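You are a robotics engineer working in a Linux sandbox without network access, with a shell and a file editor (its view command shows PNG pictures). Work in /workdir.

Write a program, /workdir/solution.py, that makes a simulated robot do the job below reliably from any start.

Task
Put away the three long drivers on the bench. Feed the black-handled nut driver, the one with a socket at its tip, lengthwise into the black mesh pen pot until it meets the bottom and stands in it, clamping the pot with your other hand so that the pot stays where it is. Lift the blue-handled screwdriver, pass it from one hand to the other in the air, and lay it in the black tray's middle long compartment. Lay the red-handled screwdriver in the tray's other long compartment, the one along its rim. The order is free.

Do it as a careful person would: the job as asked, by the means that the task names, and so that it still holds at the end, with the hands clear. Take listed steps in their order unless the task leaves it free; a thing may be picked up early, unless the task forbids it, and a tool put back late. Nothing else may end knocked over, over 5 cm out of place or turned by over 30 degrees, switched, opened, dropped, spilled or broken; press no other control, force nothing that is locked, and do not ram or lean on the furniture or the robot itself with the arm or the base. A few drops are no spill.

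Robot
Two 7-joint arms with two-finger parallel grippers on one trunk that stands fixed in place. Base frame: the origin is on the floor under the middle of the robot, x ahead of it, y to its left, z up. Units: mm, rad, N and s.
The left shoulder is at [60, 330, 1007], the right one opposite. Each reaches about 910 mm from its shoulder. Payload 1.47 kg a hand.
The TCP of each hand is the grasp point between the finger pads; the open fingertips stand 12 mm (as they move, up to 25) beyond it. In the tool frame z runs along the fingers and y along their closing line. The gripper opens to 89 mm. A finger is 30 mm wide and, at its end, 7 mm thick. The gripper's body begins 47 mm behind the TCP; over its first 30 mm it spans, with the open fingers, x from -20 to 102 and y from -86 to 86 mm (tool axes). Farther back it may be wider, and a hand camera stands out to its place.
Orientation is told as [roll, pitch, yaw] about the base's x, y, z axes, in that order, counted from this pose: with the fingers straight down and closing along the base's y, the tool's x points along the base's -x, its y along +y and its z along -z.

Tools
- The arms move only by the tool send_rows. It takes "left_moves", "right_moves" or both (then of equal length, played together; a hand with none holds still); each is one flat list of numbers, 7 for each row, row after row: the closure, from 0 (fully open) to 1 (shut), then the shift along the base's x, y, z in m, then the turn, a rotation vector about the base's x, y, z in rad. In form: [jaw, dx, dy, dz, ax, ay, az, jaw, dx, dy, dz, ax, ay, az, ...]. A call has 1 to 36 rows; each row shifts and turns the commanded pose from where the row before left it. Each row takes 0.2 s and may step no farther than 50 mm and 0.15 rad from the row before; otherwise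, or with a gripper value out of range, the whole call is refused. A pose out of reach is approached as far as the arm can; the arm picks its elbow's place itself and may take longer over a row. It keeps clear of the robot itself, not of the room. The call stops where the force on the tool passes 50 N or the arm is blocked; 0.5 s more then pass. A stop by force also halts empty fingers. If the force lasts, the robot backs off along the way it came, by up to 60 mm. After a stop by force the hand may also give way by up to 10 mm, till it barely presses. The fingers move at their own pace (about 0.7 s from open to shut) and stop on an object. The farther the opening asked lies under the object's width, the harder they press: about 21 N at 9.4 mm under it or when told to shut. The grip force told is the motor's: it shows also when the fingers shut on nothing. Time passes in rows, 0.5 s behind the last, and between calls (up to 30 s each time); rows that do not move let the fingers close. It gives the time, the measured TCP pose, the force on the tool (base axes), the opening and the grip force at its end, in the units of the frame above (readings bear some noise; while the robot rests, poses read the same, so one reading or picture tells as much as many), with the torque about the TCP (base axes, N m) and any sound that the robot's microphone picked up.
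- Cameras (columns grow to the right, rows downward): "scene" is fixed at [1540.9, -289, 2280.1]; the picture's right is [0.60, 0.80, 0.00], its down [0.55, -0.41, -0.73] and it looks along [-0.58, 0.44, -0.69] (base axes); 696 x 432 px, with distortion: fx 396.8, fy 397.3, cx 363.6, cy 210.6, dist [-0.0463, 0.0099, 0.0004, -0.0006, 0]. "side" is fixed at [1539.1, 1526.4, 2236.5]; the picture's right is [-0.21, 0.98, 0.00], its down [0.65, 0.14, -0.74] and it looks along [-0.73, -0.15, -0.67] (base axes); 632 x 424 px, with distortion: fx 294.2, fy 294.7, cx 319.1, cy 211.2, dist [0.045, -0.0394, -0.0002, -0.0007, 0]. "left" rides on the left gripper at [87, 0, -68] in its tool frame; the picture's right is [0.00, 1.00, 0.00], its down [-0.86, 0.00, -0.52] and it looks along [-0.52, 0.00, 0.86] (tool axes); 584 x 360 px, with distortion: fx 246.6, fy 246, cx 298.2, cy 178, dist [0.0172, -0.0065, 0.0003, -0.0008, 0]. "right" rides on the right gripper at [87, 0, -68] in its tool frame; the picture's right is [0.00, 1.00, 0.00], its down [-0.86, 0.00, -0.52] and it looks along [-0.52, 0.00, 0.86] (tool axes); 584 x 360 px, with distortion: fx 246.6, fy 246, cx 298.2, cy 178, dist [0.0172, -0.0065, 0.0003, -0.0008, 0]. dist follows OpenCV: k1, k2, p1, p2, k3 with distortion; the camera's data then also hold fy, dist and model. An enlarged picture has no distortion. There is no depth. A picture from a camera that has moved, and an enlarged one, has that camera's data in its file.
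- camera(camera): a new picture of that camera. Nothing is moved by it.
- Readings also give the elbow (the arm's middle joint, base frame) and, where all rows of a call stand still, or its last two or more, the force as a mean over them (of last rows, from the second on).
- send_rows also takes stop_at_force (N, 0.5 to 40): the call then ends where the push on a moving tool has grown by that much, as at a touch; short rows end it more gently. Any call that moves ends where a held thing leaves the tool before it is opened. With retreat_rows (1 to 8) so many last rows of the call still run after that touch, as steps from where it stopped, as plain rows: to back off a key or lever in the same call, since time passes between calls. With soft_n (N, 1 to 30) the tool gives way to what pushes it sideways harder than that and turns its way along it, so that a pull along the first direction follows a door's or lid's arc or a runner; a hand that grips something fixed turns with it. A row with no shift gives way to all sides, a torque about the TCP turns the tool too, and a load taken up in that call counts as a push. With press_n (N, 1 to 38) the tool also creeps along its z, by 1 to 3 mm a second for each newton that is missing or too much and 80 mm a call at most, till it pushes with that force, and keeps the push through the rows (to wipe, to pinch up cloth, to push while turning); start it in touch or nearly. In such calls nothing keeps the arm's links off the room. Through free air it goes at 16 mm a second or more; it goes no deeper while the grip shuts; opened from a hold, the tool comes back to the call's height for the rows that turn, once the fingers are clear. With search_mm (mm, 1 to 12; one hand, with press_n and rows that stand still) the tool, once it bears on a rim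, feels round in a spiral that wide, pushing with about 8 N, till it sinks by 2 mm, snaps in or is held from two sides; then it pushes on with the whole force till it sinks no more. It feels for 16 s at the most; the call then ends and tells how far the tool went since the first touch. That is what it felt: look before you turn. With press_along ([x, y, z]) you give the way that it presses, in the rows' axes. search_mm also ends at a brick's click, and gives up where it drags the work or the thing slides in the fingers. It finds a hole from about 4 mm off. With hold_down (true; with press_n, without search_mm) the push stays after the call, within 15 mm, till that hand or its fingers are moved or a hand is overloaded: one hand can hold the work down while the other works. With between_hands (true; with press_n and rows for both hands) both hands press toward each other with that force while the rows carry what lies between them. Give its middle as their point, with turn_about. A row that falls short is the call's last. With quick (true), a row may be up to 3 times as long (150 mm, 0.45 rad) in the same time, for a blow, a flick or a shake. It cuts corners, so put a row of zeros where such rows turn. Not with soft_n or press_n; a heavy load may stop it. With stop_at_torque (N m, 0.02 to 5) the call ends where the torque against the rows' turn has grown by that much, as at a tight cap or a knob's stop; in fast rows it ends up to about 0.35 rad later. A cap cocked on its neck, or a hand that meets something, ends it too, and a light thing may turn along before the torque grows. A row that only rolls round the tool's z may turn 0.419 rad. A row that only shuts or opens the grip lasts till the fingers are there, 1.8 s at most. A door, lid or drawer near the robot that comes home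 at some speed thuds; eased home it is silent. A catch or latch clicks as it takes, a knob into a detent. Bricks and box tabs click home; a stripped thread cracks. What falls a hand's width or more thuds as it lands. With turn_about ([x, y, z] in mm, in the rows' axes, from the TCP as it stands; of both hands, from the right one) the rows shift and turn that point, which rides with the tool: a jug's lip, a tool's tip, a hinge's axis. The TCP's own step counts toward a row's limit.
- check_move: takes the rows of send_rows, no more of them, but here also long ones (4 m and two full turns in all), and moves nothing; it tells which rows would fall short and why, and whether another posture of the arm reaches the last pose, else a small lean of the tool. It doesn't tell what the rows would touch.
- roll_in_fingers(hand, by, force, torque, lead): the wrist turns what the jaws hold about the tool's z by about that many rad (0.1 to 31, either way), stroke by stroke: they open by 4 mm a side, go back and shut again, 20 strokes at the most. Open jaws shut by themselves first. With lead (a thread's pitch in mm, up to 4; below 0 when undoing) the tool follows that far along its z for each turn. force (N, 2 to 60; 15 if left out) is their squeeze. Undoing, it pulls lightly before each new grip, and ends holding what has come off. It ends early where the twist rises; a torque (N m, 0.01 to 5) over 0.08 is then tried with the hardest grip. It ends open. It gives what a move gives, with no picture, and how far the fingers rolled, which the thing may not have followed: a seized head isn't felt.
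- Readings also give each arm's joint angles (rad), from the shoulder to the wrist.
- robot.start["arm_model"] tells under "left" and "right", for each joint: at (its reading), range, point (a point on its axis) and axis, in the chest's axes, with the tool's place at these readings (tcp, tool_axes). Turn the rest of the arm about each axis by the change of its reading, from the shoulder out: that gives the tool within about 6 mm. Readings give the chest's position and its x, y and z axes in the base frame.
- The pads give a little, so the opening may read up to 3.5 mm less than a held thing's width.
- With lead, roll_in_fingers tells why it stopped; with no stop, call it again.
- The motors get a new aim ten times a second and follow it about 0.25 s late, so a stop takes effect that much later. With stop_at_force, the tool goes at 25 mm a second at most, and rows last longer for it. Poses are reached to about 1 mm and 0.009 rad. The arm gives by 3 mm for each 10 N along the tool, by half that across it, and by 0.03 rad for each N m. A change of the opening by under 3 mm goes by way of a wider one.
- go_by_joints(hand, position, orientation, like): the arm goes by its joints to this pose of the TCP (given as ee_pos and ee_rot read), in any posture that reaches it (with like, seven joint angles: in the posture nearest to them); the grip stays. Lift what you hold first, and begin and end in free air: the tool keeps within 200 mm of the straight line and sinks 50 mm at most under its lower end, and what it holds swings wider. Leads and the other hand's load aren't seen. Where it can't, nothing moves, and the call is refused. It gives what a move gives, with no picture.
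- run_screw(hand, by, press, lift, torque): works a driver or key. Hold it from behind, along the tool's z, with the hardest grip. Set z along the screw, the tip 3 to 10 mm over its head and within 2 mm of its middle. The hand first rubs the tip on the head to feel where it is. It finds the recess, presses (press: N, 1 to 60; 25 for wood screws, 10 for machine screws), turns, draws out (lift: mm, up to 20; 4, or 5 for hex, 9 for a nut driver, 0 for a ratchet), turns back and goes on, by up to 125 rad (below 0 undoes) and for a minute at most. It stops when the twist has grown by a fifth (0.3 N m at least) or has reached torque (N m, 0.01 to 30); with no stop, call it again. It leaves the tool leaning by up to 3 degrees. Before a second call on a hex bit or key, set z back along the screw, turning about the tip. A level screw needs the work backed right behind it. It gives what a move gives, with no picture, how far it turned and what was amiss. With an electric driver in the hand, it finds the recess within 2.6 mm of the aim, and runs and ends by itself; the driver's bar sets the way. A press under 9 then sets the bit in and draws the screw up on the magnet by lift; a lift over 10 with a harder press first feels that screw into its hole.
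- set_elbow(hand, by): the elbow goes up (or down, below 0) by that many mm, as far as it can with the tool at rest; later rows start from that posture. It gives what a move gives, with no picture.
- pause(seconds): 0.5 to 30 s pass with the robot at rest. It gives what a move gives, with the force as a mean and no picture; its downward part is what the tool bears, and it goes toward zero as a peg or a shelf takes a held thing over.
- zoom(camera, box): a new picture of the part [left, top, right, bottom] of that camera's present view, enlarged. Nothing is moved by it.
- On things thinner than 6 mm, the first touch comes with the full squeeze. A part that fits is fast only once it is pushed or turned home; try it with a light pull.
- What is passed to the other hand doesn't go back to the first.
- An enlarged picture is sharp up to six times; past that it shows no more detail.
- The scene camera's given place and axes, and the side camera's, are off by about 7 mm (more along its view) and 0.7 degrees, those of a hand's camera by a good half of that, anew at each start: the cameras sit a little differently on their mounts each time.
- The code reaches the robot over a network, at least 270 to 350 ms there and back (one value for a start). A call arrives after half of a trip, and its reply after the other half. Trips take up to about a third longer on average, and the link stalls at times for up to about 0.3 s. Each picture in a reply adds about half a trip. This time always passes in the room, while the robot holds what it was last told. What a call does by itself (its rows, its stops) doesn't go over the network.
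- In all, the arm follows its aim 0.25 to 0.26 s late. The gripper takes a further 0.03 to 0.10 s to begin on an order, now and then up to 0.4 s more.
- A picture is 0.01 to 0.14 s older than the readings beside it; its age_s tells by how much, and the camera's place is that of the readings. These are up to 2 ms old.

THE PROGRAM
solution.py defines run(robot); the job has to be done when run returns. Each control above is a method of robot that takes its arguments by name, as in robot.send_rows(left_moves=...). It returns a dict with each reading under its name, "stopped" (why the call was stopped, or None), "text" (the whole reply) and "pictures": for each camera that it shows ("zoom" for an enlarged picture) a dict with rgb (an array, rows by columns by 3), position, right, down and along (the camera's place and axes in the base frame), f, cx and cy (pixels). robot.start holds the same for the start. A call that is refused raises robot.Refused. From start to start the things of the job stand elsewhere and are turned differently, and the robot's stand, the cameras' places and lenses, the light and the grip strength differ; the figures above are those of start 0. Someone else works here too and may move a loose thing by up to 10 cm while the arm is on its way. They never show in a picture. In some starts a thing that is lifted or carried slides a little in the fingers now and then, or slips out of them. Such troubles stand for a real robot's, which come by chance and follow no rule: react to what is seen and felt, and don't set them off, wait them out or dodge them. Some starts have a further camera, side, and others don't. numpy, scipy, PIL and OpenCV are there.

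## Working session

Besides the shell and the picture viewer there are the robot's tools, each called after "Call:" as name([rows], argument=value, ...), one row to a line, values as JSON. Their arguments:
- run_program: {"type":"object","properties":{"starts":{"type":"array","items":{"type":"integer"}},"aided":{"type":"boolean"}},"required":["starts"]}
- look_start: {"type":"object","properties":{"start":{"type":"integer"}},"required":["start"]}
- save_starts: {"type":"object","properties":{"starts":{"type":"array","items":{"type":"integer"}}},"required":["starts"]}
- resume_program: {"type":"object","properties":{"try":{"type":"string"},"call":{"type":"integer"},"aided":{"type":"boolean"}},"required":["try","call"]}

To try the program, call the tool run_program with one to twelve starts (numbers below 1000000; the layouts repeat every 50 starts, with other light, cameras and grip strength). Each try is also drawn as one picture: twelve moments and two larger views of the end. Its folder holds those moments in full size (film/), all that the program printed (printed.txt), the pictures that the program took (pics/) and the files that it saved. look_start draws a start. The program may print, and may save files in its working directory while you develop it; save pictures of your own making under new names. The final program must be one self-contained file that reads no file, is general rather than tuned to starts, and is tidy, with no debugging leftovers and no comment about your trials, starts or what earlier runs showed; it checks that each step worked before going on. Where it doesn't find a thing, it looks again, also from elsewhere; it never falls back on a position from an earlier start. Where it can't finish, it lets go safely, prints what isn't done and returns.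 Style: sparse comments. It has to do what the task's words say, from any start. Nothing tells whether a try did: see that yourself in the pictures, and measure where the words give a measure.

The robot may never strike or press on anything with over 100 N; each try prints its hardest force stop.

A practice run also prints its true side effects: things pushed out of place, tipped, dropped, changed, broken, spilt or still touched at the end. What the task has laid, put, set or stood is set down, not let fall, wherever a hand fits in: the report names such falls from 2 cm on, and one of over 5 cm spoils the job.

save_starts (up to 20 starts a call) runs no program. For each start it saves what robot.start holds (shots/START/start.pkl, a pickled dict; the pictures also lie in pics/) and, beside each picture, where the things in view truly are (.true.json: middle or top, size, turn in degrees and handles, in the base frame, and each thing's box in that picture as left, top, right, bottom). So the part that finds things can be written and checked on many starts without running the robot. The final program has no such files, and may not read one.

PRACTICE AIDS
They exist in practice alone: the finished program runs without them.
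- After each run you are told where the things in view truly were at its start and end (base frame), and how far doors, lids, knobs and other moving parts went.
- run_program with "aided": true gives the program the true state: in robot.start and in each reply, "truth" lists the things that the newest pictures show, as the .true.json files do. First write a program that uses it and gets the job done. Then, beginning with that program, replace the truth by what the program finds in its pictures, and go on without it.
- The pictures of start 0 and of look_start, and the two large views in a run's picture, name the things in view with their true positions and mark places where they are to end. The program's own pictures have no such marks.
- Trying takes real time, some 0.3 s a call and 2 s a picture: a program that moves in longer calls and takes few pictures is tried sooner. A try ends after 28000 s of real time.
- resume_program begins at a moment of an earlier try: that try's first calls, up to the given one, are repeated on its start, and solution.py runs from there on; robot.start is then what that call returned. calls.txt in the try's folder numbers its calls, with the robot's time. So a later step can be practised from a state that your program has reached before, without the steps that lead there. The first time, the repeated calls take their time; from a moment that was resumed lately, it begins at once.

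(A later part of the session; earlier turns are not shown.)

```bash
cd /workdir && ls && cat build.sh && wc -l src/*.py && cat src/a_head.py src/b_vision.py
```

```text
__pycache__
ba.pkl
ba.py
ba2.py
base.py
build.sh
cam.py
dev.py
fing.py
fing2.py
kin.py
lines.npy
meas.py
meas2.py
mont.py
pics
runs
shots
solution.py
src
start0
t_col.py
t_find.py
t_mv.py
t_prof.py
t_shape.py
t_show.py
t_tray.py
t_x.py
tab.py
v
x_collect.py
#!/bin/bash
cd /workdir
if [ "$1" = final ]; then cat src/[a-y]_*.py > solution.py; else cat src/*.py > solution.py; fi
python -m py_compile solution.py && wc -l solution.py
   80 src/a_head.py
  485 src/b_vision.py
  161 src/c_arms.py
  227 src/d_space.py
  428 src/e_job.py
   62 src/z_dev.py
 1443 total
"""Puts the two screwdrivers into the tray and the nut driver into the pen pot. Units: mm, rad, N."""
from contextlib import suppress
from itertools import islice, product

import cv2
import numpy as np
from scipy.linalg import null_space
from scipy.spatial.distance import cdist
from scipy.spatial.transform import Rotation

X, Y, Z = np.eye(3)
HANDS = ("left", "right")
OTHER = {"left": "right", "right": "left"}
SIDE = {"left": 1, "right": -1}
FINGERS_DOWN = np.diag([-1.0, 1.0, -1.0])
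FULL_OPEN = 88.9
BENCH_GUESS = 750.0


class Failed(Exception):
    """A step did not work; it may be tried again."""


class Lost(Failed):
    """A thing is not where it was last seen."""

    def __init__(self, thing):
        super().__init__(f"the {thing.name} is not where it was")
        self.thing = thing


def unit(v):
    return v / np.maximum(np.linalg.norm(v, axis=-1, keepdims=True), 1e-9)


def across(v, axis):
    """The direction of v's part at right angles to axis."""
    return unit(v - np.sum(v * axis, -1, keepdims=True) * axis)


def turn(axis, degrees):
    return Rotation.from_rotvec(np.radians(degrees) * axis).as_matrix()


def heading(angle):
    return np.stack([np.cos(angle), np.sin(angle), np.zeros_like(angle)], -1)


def ramp(value, low, high):
    return np.clip((value - low) / (high - low), 0, 1)


def mean_where(values, where, empty=0.0):
    count = where.sum(-1)
    return np.where(count > 0, (values * where).sum(-1) / np.maximum(count, 1), empty)


def fingertip(width):
    """How far the fingertips stand beyond the TCP at this opening."""
    return np.sqrt(55.0 ** 2 - (width / 2 - 8.5) ** 2) - 29.8


class Pose:
    def __init__(self, p, R):
        self.p, self.R = np.asarray(p, float), np.asarray(R, float)

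    def apply(self, points):
        return points @ self.R.T + self.p

    def local(self, points):
        return (points - self.p) @ self.R

    def shifted(self, by):
        return Pose(self.p + by, self.R)

    def back(self, by):
        return self.shifted(-by * self.R[:, 2])

    def turned(self, R, about):
        return Pose(about + R @ (self.p - about), R @ self.R)


# ---------------------------------------------------------------- pictures

SHADE, RED, BLUE = range(3)


def sample(image, uv):
    """Bilinear look-up at an array of pixel positions."""
    flat = np.clip(uv.reshape(-1, 2), -9, 9999).astype(np.float32)
    padded = np.zeros((len(flat) // 2048 + 1, 2048, 2), np.float32)
    padded.reshape(-1, 2)[:len(flat)] = flat
    out = cv2.remap(image, padded, None, cv2.INTER_LINEAR, borderMode=cv2.BORDER_REPLICATE)
    return out.reshape(-1, *image.shape[2:])[:len(flat)].reshape(uv.shape[:-1] + image.shape[2:])


def find_edges(image, channel, uv, normal, reach):
    """Offset and strength of the best fall in brightness of a channel along each normal."""
    steps = np.arange(-reach - 1.5, reach + 1.51, 0.5)
    rows = np.arange(len(uv))
    beside = normal[:, ::-1] * [0.8, -0.8]
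    line = uv[:, None] + normal[:, None] * steps[:, None]
    profile = sum(sample(image, line + k * beside[:, None]) for k in (-1, 0, 1))[rows, :, channel] / 3
    fall = profile[:, :-4] - profile[:, 4:]
    steps = steps[2:-2]
    score = fall * (0.3 + ramp(profile[:, :-4], 0.3, 0.6)) * (1 - 0.5 * (steps / (reach + 1)) ** 2)
    best = score[:, 1:-1].argmax(1) + 1
    a, b, c = (fall[rows, best + k] for k in (-1, 0, 1))
    return steps[best] + 0.5 * np.clip(0.5 * (a - c) / np.minimum(a - 2 * b + c, -1e-6), -1, 1), b


def robust_step(jacobian, error, weight, scale, prior, prior_error):
    """One Gauss-Newton step with Cauchy weights."""
    step = np.zeros(jacobian.shape[1])
    for _ in range(4):
        w = weight / (1 + ((error + jacobian @ step) / scale) ** 2)
        H = jacobian.T @ (jacobian * w[:, None]) + prior.T @ prior
        step = -np.linalg.solve(H, jacobian.T @ (w * error) + prior.T @ prior_error)
    return step


class HandCamera:
    """Finds how a hand camera really sits on its mount, from the outline of the open fingers."""
    ALONG = unit(np.array([-0.5173, 0.0, 0.8558]))
    MOUNT = Pose([86.6, 0.0, -67.5], np.c_[Y, np.cross(ALONG, Y), ALONG])
    # Finger edges in the tool frame (y from the pad's face): ends, outward direction, points.
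    EDGES = (((15.37, 2.5, 10.43), (15.37, 5.5, 10.43), Z, 3),
             ((12.0, 0.29, 11.49), (-12.0, 0.29, 11.49), -Y, 12),
             ((-14.41, -0.06, 9.0), (-14.41, -0.06, -14.0), -Y, 14),
             ((15.89, 6.87, 10.5), (15.89, 6.87, 1.0), Y, 8),
             ((8.08, 13.67, -6.0), (8.08, 13.76, -22.0), Y, 14))

    def __init__(self, picture):
        self.K = np.array([[picture["f"], 0, picture["cx"]],
                           [0, picture.get("fy", picture["f"]), picture["cy"]], [0, 0, 1]])
        self.maps = cv2.initUndistortRectifyMap(self.K, np.array(picture.get("dist", np.zeros(5)), float), None,
                                                self.K, picture["rgb"].shape[1::-1], cv2.CV_32FC1)
        self.offset, self.brightest = np.zeros(6), None
        rows = [np.r_[(p + Y * FULL_OPEN / 2) * flip, unit(np.subtract(b, a)) * flip, out * flip]
                for flip in ([1, 1, 1], [1, -1, 1]) for a, b, out, n in self.EDGES for p in np.linspace(a, b, n)]
        self.points, self.tangents, self.outwards = np.split(np.array(rows), 3, axis=1)

    def straighten(self, picture):
        return cv2.remap(picture["rgb"], *self.maps, cv2.INTER_CUBIC,
                         borderMode=cv2.BORDER_REPLICATE).astype(np.float32)

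    @staticmethod
    def corrected(pose, offset):
        return Pose(pose.apply(offset[:3]), pose.R @ Rotation.from_rotvec(offset[3:] / 1000).as_matrix())

    def project(self, offset, points):
        h = self.corrected(self.MOUNT, offset).local(points) @ self.K.T
        return h[:, :2] / h[:, 2:]

    def outline(self, offset):
        uv = self.project(offset, self.points)
        normal = unit(self.project(offset, self.points + self.tangents) - uv)[:, ::-1] * [1, -1]
        out = self.project(offset, self.points + self.outwards) - uv
        return uv, normal * np.sign(np.sum(out * normal, 1))[:, None]

    def calibrate(self, picture):
        grey = self.straighten(picture).mean(2)
        first = self.brightest is None
        self.brightest = grey if first else np.maximum(self.brightest, grey)
        shade = 1 - self.brightest / np.percentile(self.brightest, 85)
        normal = self.outline(np.zeros(6))[1]
        grid = np.array(list(product(np.arange(-9, 9.1, 1.5), np.arange(-9, 9.1, 1.5), np.arange(-15, 15.1, 2.5))))
        h = (self.MOUNT.local(self.points) - grid[:, None]) @ self.K.T
        uv, soft = h[..., :2] / h[..., 2:], cv2.GaussianBlur(shade, (0, 0), 1.5)
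        inside = sample(soft, uv - 3 * normal)
        score = np.clip(inside - sample(soft, uv + 3 * normal), -0.3, 0.3) + np.minimum(inside - 0.65, 0)
        offset = np.r_[grid[score.sum(1).argmax()], 0, 0, 0]
        prior = np.diag([1 / 4, 1 / 4, 1 / 7, 1 / 6, 1 / 6, 1 / 6])
        for reach in (5, 3, 2, 2):
            uv, normal = self.outline(offset)
            found, strength = find_edges(np.dstack([shade] * 3), SHADE, uv, normal, reach)
            jacobian = np.array([np.sum((self.project(offset + d, self.points) - uv) * normal, 1)
                                 for d in np.eye(6) * 0.1]).T / 0.1
            weight = ramp(strength, 0.08, 0.28) * (uv[:, 1] < len(shade) - 5) / 0.3 ** 2
            offset = offset + robust_step(jacobian, -found, weight, 0.25 * reach, prior, prior @ offset)
        self.offset = offset


def finger_boxes(width):
    """Corners of boxes that cover the fingers and their links, in the tool frame."""
    tip, half = fingertip(width), width / 2
    spans = (((-16, 16), (half, half + 7.5), (tip - 42, tip)),
             ((-10, 10), (half, half + 14), (tip - 42, tip - 10)),
             ((-15, 15), (half + 2, half + 20), (tip - 58, tip - 38)),
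             ((-9, 9), (half + 10, half + 50), (tip - 70, tip - 46)))
    return [np.array(list(product(*span))) * [1, side, 1] for span in spans for side in (1, -1)]


class View:
    """A hand camera's picture with its corrected place, colour maps and the fingers masked out."""

    def __init__(self, picture, camera, grippers):
        axes = Rotation.from_matrix(np.c_[picture["right"], picture["down"], picture["along"]]).as_matrix()
        self.pose = camera.corrected(Pose(picture["position"], axes), camera.offset)
        self.eye, self.K = self.pose.p, camera.K
        self.rgb = cv2.GaussianBlur(camera.straighten(picture), (0, 0), 0.5)
        grey = self.rgb.mean(2)
        white = np.median(self.rgb[grey >= np.percentile(grey, 75)], axis=0)
        r, g, b = np.moveaxis(self.rgb / white, 2, 0)
        self.edges = np.dstack([1 - np.minimum(np.minimum(r, g), b), 1.3 * (r - np.maximum(g, b)), 1.6 * (b - r)])
        self.light = np.maximum(np.maximum(r, g), b)
        self.grey = ramp((self.light - np.minimum(np.minimum(r, g), b)) / (self.light + 0.08), 0.42, 0.24)
        self.colours = np.dstack([ramp(self.light, 0.62, 0.45) * self.grey,
                                  ramp((r - np.maximum(g, b)) / (r + 0.08), 0.2, 0.4),
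                                  ramp((b - np.maximum(r, 0.85 * g)) / (b + 0.08), 0.13, 0.3)])
        hidden = np.ones(grey.shape, np.uint8)
        hidden[3:-3, 3:-3] = 0
        for pose, width in grippers:
            for box in finger_boxes(width):
                corners = pose.apply(box)
                if self.pose.local(corners)[:, 2].min() > 10:
                    cv2.fillConvexPoly(hidden, cv2.convexHull(self.project(corners).round().astype(np.int32)), 1)
        self.clear = 1 - cv2.dilate(hidden, np.ones((5, 5), np.uint8)).astype(np.float32)

    def project(self, points):
        h = (points - self.eye) @ (self.pose.R @ self.K.T)
        return np.where(h[..., 2:] > 5, h[..., :2] / np.maximum(h[..., 2:], 5), -99.0)

    def sees(self, uv):
        return sample(self.clear, uv) > 0.9

    def colours_at(self, points):
        uv = self.project(points)
        return sample(self.colours, uv), self.sees(uv)

    def dark_spots(self, height, step, reach=750):
        """Grid points at this height that look dark."""
        span = np.arange(-reach, reach, step)
        grid = np.stack(np.meshgrid(span + self.eye[0], span + self.eye[1], [height]), -1).reshape(-1, 3)
        grid = grid[(grid[:, 0] > 180) & (np.linalg.norm(grid - self.eye, axis=1) < 2.3 * (self.eye[2] - height))]
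        colours, seen = self.colours_at(grid)
        return grid[seen & (colours[:, SHADE] > 0.3)]


# ---------------------------------------------------------------- things

class Thing:
    """A shape that is fitted to pictures. Its methods take a batch of states, one per row."""

    def support(self, states, view, margin):
        """How well a picture bears the states out, from 0 to 1."""
        points, _, outward, channel, valid = self.outline(states, view.eye)
        inner, outer = view.project(points - margin * outward), view.project(points + margin * outward)
        seen = valid & view.sees(inner) & view.sees(outer)
        fall = (sample(view.edges, inner) - sample(view.edges, outer))[:, np.arange(len(channel)), channel]
        return mean_where(ramp(fall, 0.03, 0.25), seen) * ramp(seen.sum(1) / valid.sum(1), 0.1, self.SEEN)

    def measure(self, state, view, reach):
        points, tangent, outward, channel, valid = (a[0] if a.ndim > 1 else a
                                                    for a in self.outline(state[None], view.eye))
        uv = view.project(points)
        normal = unit(view.project(points + tangent) - uv)[:, ::-1] * [1, -1]
        normal *= np.sign(np.sum((view.project(points + outward) - uv) * normal, 1))[:, None]
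        found, strength = find_edges(view.edges, channel, uv, normal, reach)
        seen = valid & view.sees(uv) & view.sees(uv + normal * found[:, None])
        return uv, normal, found, ramp(strength, 0.03, 0.15) * seen, seen

    def refine(self, state, views, prior, around=None, start=5.0):
        """Moves a state onto the edges seen; prior @ (state - around) is kept small."""
        around = state if around is None else around
        for mm in (start, start * 0.7, start * 0.5, 2.0, 1.5, 1.5):
            parts = []
            for view in views:
                reach = max(2.0, round(mm * view.K[0, 0] / np.linalg.norm(state[:3] - view.eye)))
                uv, normal, found, weight, _ = self.measure(state, view, reach)
                moved = view.project(self.outline(state + np.diag(self.NUDGE), view.eye)[0])
                jacobian = (np.sum((moved - uv) * normal, 2) / np.array(self.NUDGE)[:, None]).T
                weight = weight * (np.abs(moved - uv).max((0, 2)) < 3)
                parts.append((jacobian, -found, weight, np.full(len(uv), 0.35 * reach)))
            jacobian, error, weight, scale = (np.concatenate(p) for p in zip(*parts))
            free = self.freedoms(state)
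            step = robust_step(jacobian @ free, error, weight, scale, prior @ free, prior @ (state - around))
            state = self.tidy(state + free @ step)
        return state

    def quality(self, state, view):
        """The share of the visible outline that lies on an edge, if the colours agree too."""
        limit = 0.9 + 0.7 * view.K[0, 0] / np.linalg.norm(state[:3] - view.eye)
        _, _, found, weight, seen = self.measure(state, view, round(2 * limit))
        share = mean_where(ramp(weight, 0.1, 0.6) * (np.abs(found) < limit), seen)
        valid = self.outline(state[None], view.eye)[4]
        return float(share * ramp(seen.sum() / valid.sum(), 0.1, self.SEEN) * self.likeness(state[None], view)[0])

    def best_fit(self, guesses, view, prior, margin, keep=5, around=None):
        """Refines the most promising of many guesses; returns the best state and its quality."""
        score = np.zeros(len(guesses))
        for first in range(0, len(guesses), 5000):
            likeness = self.likeness(guesses[first:first + 5000], view)
            likely = np.flatnonzero(likeness > 0.3)
            if len(likely):
                score[first + likely] = likeness[likely] * self.support(guesses[first + likely], view, margin)
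        fits = []
        while len(fits) < keep and score.max(initial=0) > 0.1:
            guess = guesses[score.argmax()]
            score[np.linalg.norm((guesses - guess) / self.NUDGE, axis=1) < self.APART] = 0
            state = self.refine(guess, [view], prior, around, margin + 2)
            fits.append((state, self.belief(state, view)))
        return max(fits, key=lambda fit: fit[1], default=(None, 0.0))

    def belief(self, state, view):
        return self.quality(state, view)

    def in_view(self, state, view):
        points, _, _, _, valid = self.outline(state[None], view.eye)
        return mean_where(view.sees(view.project(points)), valid)[0] > 0.7 and np.linalg.norm(state[:3] - view.eye) < 600

    def apart(self, state, other):
        """The difference between two states, as a length."""
        return np.linalg.norm((state - other) / self.NUDGE) * self.NUDGE[0]

    def freedoms(self, state):
        return np.eye(len(state))

    def tidy(self, state):
        return state


class Driver(Thing):
    """State: the middle of the handle and the direction to the tip. s runs from the handle's end."""
    MIDDLE = 52.0
    PROFILE = np.array([(0, 2.0), (1, 6.5), (3, 12.2), (6, 15.1), (10, 16.0), (15, 16.2), (30, 16.3), (50, 16.1),
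                        (58, 15.7), (66, 14.8), (74, 13.2), (80, 11.7), (86, 11.7), (92, 12.3), (96, 12.8),
                        (99, 12.2), (101.5, 10.7), (104, 4.0)])
    STATIONS = np.r_[1.5, 3, 5, 7, 10, 13, np.arange(20, 76, 5), 84, 88, 92, 95, 98, 100]
    NUDGE, APART, SEEN = (0.1, 0.1, 0.1, 0.002, 0.002, 0.002), 150, 0.45
    PRIOR, LOOSE = np.diag([0.02, 0.02, 2.0, 1, 1, 150]), np.diag([0.02, 0.02, 0.08, 1, 1, 5])
    STANDING = np.diag([0.05, 0.05, 0.5, 8, 8, 8])

    def __init__(self, name, colour, length, handle, bands, rest):
        """bands: where the black grip begins and ends; rest: the height of the middle and the sag when it lies."""
        self.name, self.colour, self.length, self.handle, self.bands = name, colour, length, handle, bands
        self.height, self.sag = rest[0], np.radians(rest[1])

    def radius(self, s):
        return np.interp(s * (self.PROFILE[-1, 0] / self.handle), *self.PROFILE.T)

    def lying(self, foot, way, sag=0.0):
        """The state when it rests on a level surface, or sags by so many degrees more."""
        sag = self.sag + np.radians(sag)
        return np.concatenate([foot + self.height * Z, way * np.cos(sag) - Z * np.sin(sag)], -1)

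    def point(self, state, s):
        return state[:3] + np.multiply.outer(np.subtract(s, self.MIDDLE), state[3:])

    def spheres(self, state):
        s = np.r_[np.linspace(15, 93, 8), np.linspace(110, self.length - 5, 12)]
        return np.c_[self.point(state, s), np.where(s < self.handle, self.radius(s), 6.0)]

    def freedoms(self, state):
        return null_space([np.r_[0, 0, 0, state[3:]]])

    def tidy(self, state):
        return np.r_[state[:3], unit(state[3:])]

    def frame(self, states, eye):
        middle, axis = states[:, None, :3], unit(states[:, None, 3:])
        front = across(eye - middle, axis)
        return middle - self.MIDDLE * axis, axis, front, np.cross(axis, front)

    def outline(self, states, eye):
        end, axis, front, side = self.frame(states, eye)
        s, sign = np.tile(self.STATIONS, 2)[:, None], np.repeat([1, -1], len(self.STATIONS))[:, None]
        r, slope = self.radius(s), self.radius(s + 0.5) - self.radius(s - 0.5)
        along, off = (np.sum((eye - end) * v, -1, keepdims=True) for v in (axis, front))
        cos = (r - slope * (s - along)) / np.maximum(off, 1)
        valid = np.abs(cos[..., 0]) < 0.9
        cos = np.clip(cos, -0.9, 0.9)
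        radial = cos * front + sign * np.sqrt(1 - cos ** 2) * side
        points, outward = end + s * axis + r * radial, unit(radial - slope * axis)
        tangent = np.cross(outward, unit(eye - points))
        painted = (s[:, 0] < self.bands[0]) | (s[:, 0] > self.bands[1])
        parts = [(points, tangent, outward, np.where(painted, self.colour, SHADE), valid)]
        if self.colour != SHADE:
            angle = np.radians(np.arange(-50, 51, 20))[:, None]
            radial = np.cos(angle) * front + np.sin(angle) * side
            for s, way in zip(self.bands, (1, -1)):
                points = end + s * axis + self.radius(s) * radial
                parts.append((points, np.cross(axis, radial), way * axis + 0 * radial, np.full(6, self.colour),
                              np.sum(unit(eye - points) * radial, -1) > 0.15))
        return [np.concatenate(p, axis=min(p[0].ndim - 1, 1)) for p in zip(*parts)]

    def likeness(self, states, view):
        end, axis, front, side = self.frame(states, view.eye)

        def patch(stations, lean, channel):
            s, lean = (a.reshape(-1, 1) for a in np.meshgrid(stations, lean))
            colours, seen = view.colours_at(end + s * axis + self.radius(s) *
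                                            (lean * side + np.sqrt(1 - lean ** 2) * front))
            return mean_where(colours[..., channel], seen, np.nan)

        grip = ramp(np.nan_to_num(patch([24, 38, 52, 68], [-0.65, 0.65], SHADE)), 0.3, 0.8)
        if self.colour == SHADE:
            ends = [patch(s, [-0.5, 0.5], SHADE) for s in ([7], [86, 96])]
        else:
            ends = [patch(s, [-0.65, 0.65], self.colour) for s in ([5, 10], [86, 96])]
        unseen = np.isnan(ends)
        ends = np.where(unseen, 0.9, ramp(np.nan_to_num(ends), 0.15, 0.6))
        return grip * ends.min(0) * ~unseen.all(0)

    def belief(self, state, view):
        """The handle's quality, lowered if no shaft sticks out of it or if it lies among clutter."""
        end, axis, _, side = (v[0] for v in self.frame(state[None], view.eye))
        s = np.linspace(self.handle + 8, self.length - 30, 16)[:, None]
        uv = view.project(end + s * axis + np.linspace(-9, 9, 25)[:, None, None] * side)
        seen = view.sees(uv).all(0)
        shaft = 0.6
        if seen.sum() >= 3:
            profile = np.median(np.log(sample(view.light, uv[:, seen]) + 0.05), axis=1)
            shaft = ramp(np.ptp(profile - np.linspace(profile[0], profile[-1], len(profile))), 0.04, 0.16)
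        s = np.linspace(-12, self.length, 30)[:, None]
        uv = view.project(end + s * axis + np.array([-1, 1])[:, None, None] * (self.radius(s) + 11) * side)
        light, seen = np.log(sample(view.light, uv) + 0.05).ravel(), view.sees(uv).ravel()
        even = np.abs(light - np.median(light[seen] if seen.any() else light)) < 0.3
        plain = ramp(mean_where(even * sample(view.grey, uv).ravel(), seen), 0.5, 0.85)
        return self.quality(state, view) * (0.5 + 0.5 * shaft) * (0.65 + 0.35 * plain)

    def find(self, view, floor, near=None, sag=None):
        spots = view.dark_spots(floor + self.height, 4)
        if near is not None:
            spots = spots[np.linalg.norm(spots[:, :2] - near[:2], axis=1) < 140]
        ways = heading(np.radians(np.arange(0, 360, 6.0)))
        ahead, behind = (view.colours_at(spots[:, None] + d * ways) for d in (39, -43))
        good = ((ahead[0][..., self.colour] > 0.3) & ahead[1]) | ((behind[0][..., self.colour] > 0.3) & behind[1])
        if self.colour == SHADE:
            flanks = [view.colours_at(spots[:, None] + d * np.cross(Z, ways))[0][..., SHADE] for d in (30, -30)]
            good &= np.minimum(*flanks) < 0.5
        spot, way = np.nonzero(good)
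        guesses = self.lying(spots[spot] - self.height * Z, ways[way], sag or 0.0)
        return self.best_fit(guesses, view, self.PRIOR if sag is None else self.LOOSE, 3.5, keep=8)

    def find_standing(self, view, pot):
        span, reach = np.arange(-100, 101, 3.5), self.length - self.MIDDLE
        ring = heading(np.radians(np.arange(0, 360, 60.0)))
        tips = pot + Pot.FLOOR * Z + np.r_[[0 * Z], 14 * ring, 28 * ring]
        ups = np.array([(x, y, np.sqrt(reach ** 2 - x * x - y * y)) for x, y in product(span, span) if np.hypot(x, y) < 100])
        tips, ups = np.repeat(tips, len(ups), 0), np.tile(ups, (len(tips), 1))
        through = np.linalg.norm((tips + ups * Pot.HEIGHT / ups[:, 2:] - pot)[:, :2], axis=1) < Pot.INNER
        return self.best_fit(np.c_[tips + ups, -ups / reach][through], view, self.STANDING, 3.5)


class Pot(Thing):
    """State: the middle of its foot."""
    name = "pen pot"
    RADIUS, INNER, HEIGHT, FLOOR = 40.3, 37.0, 98.0, 2.0
    NUDGE, APART, SEEN = (0.1, 0.1, 0.1), 150, 0.6
    PRIOR = LOOSE = np.diag([0.02, 0.02, 1.0])

    def distance(self, state, points):
        out, up = np.linalg.norm(points[:, :2] - state[:2], axis=1) - self.RADIUS, points[:, 2] - state[2] - self.HEIGHT
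        return np.hypot(np.maximum(out, 0), np.maximum(up, 0)) + np.minimum(np.maximum(out, up), 0)

    def outline(self, states, eye):
        foot = states[:, None]
        front = across(eye - foot + 1e-3, Z)
        off = np.sum((eye - foot) * front, -1, keepdims=True)
        edge = np.arccos(self.RADIUS / np.maximum(off, self.RADIUS))
        rim, base, wall = np.linspace(0, 1, 30)[:, None], np.linspace(-1, 1, 14)[:, None], np.ones((8, 1))
        angle = np.concatenate([edge + rim * 2 * (np.pi - edge), base * edge, wall * edge, -wall * edge], 1)
        height = np.r_[[self.HEIGHT - 1.5] * 30, [1.0] * 14, np.tile(np.linspace(12, 86, 8), 2)][:, None]
        radius = np.r_[[self.RADIUS] * 44, [self.RADIUS - 1] * 16][:, None]
        radial = np.cos(angle) * front + np.sin(angle) * np.cross(Z, front)
        tangent = np.cross(Z, radial)
        tangent[:, 44:] = Z
        valid = (np.arange(60) < 30) | (off[..., 0] > 1.3 * self.RADIUS)
        return foot + radius * radial + height * Z, tangent, radial, np.full(60, SHADE), valid

    def likeness(self, states, view):
        ring = heading(np.radians(np.arange(0, 360, 20.0)))
        score = 1.0
        for points, low, high in ((22 * ring + self.FLOOR * Z, 0.25, 0.45), (38 * ring + 95 * Z, 0.3, 0.5)):
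            uv = view.project(states[:, None] + points)
            score = score * ramp(mean_where(sample(view.edges, uv)[..., SHADE], view.sees(uv)), low, high)
            score = score * ramp(sample(view.colours, uv)[..., 1:].max(-1).mean(-1), 0.5, 0.2)
        return score

    def find(self, view, floor, near=None):
        span = np.arange(-140, 141, 2.5)
        spots = (view.dark_spots(floor, 3) if near is None else
                 np.stack(np.meshgrid(span + near[0], span + near[1], [floor]), -1).reshape(-1, 3))
        return self.best_fit(spots, view, self.PRIOR, 2.5)


class Tray(Thing):
    """State: the middle of its foot and its turn. The long compartments lie on its +y side."""
    name = "tray"
    HALF, FOOT, RIM, FLOOR = np.array([150.0, 120.0]), np.array([140.0, 110.0]), 33.0, 4.0
    MIDDLE_LANE, RIM_LANE = 4.5, 78.0
    # Boxes as middle and half size: outer walls, long dividers, short dividers.
    WALLS = np.array([(145, 0, 17.5, 5, 120, 17.5), (-145, 0, 17.5, 5, 120, 17.5),
                      (0, 116, 17.5, 150, 4, 17.5), (0, -116, 17.5, 150, 4, 17.5), (0, 43, 15, 140, 1.5, 15),
                      (0, -34, 15, 140, 1.5, 15), (47, -75, 15, 1.5, 40, 15), (-47, -75, 15, 1.5, 40, 15)])
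    NUDGE, APART, SEEN = (0.1, 0.1, 0.1, 0.001), 250, 0.45
    PRIOR = LOOSE = np.diag([0.02, 0.02, 1.5, 1])

    def pose(self, state):
        return Pose(state[:3], turn(Z, np.degrees(state[3])))

    def distance(self, state, points):
        """From the walls and dividers."""
        out = np.abs(self.pose(state).local(points)[:, None] - self.WALLS[:, :3]) - self.WALLS[:, 3:]
        return (np.linalg.norm(np.maximum(out, 0), axis=2) + np.minimum(out.max(2), 0)).min(1)

    def place(self, states, points):
        along = heading(states[:, 3])[:, None]
        return points[:, :1] * along + points[:, 1:2] * np.cross(Z, along) + points[:, 2:] * Z

    def outline(self, states, eye):
        rows = [(sign * normal, t * tangent, tangent) for normal, tangent, half in ((X, Y, 102), (Y, X, 132))
                for sign in (1, -1) for t in np.linspace(-half, half, half // 5)]
        normal, shift, tangent = (np.array(a) for a in zip(*rows))
        points = states[:, None, :3] + self.place(states, normal * np.r_[self.HALF, 0] + shift + self.RIM * Z)
        outward = self.place(states, normal)
        sight = eye - points
        valid = np.sum(sight * outward, -1) < 0.3 * sight[..., 2]
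        return points, self.place(states, tangent), outward, np.full(len(rows), SHADE), valid

    def likeness(self, states, view):
        grid = np.array(list(product(np.linspace(-130, 130, 5), np.linspace(-100, 100, 5), [self.RIM])))
        uv = view.project(states[:, None, :3] + self.place(states, grid))
        seen = view.sees(uv)
        dark = ramp(sample(view.edges, uv)[..., SHADE], 0.3, 0.5)
        return ramp(mean_where(dark, seen), 0.6, 0.85) * (seen.sum(1) >= 6)

    def dividers(self, state, view):
        """How plainly the dividers show where this state has them."""
        contrasts = []
        for x, y, _, half_x, half_y, _ in self.WALLS[4:]:
            along, off = (X, Y) if half_x > half_y else (Y, X)
            line = [x, y, 30] + np.linspace(-0.8, 0.8, 20)[:, None] * max(half_x, half_y) * along
            uv = view.project(self.pose(state).apply(line + np.linspace(-4, 4, 9)[:, None, None] * off))
            seen = view.sees(uv).all(0)
            if seen.sum() > 4:
                contrasts.append(np.ptp(np.median(np.log(sample(view.light, uv[:, seen]) + 0.05), axis=1)))
        return sum(ramp(np.array(contrasts), 0.08, 0.3)) / max(len(contrasts), 3)

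    def turns(self, state):
        return state, state + [0, 0, 0, np.pi]

    def belief(self, state, view):
        return self.quality(state, view) * ramp(max(self.dividers(s, view) for s in self.turns(state)), 0.1, 0.6)

    def find(self, view, floor, near=None):
        spots = view.dark_spots(floor + self.RIM, 10) - self.RIM * Z
        turns = np.radians(np.arange(-90, 90, 5.0))
        if near is not None:
            span = np.arange(-120, 121, 10.0)
            spots = np.stack(np.meshgrid(span + near[0], span + near[1], [floor]), -1).reshape(-1, 3)
            turns = near[3] + np.radians(np.arange(-30, 31, 5.0))
        guesses = np.c_[np.repeat(spots, len(turns), 0), np.tile(turns, len(spots))]
        state, quality = self.best_fit(guesses, view, self.PRIOR, 9, keep=6)
        if state is not None and near is None:
            state = max(self.turns(state), key=lambda s: self.dividers(s, view))
        return state, quality


NUT = Driver("nut driver", SHADE, 229.0, 104.0, (15.6, 80.0), (15.2, 2.3))
FLAT = Driver("blue screwdriver", BLUE, 213.0, 104.0, (15.6, 80.2), (15.1, 2.7))
CROSS = Driver("red screwdriver", RED, 203.0, 102.0, (16.5, 77.6), (14.2, 3.3))
DRIVERS = (FLAT, CROSS, NUT)
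POT, TRAY = Pot(), Tray()
```

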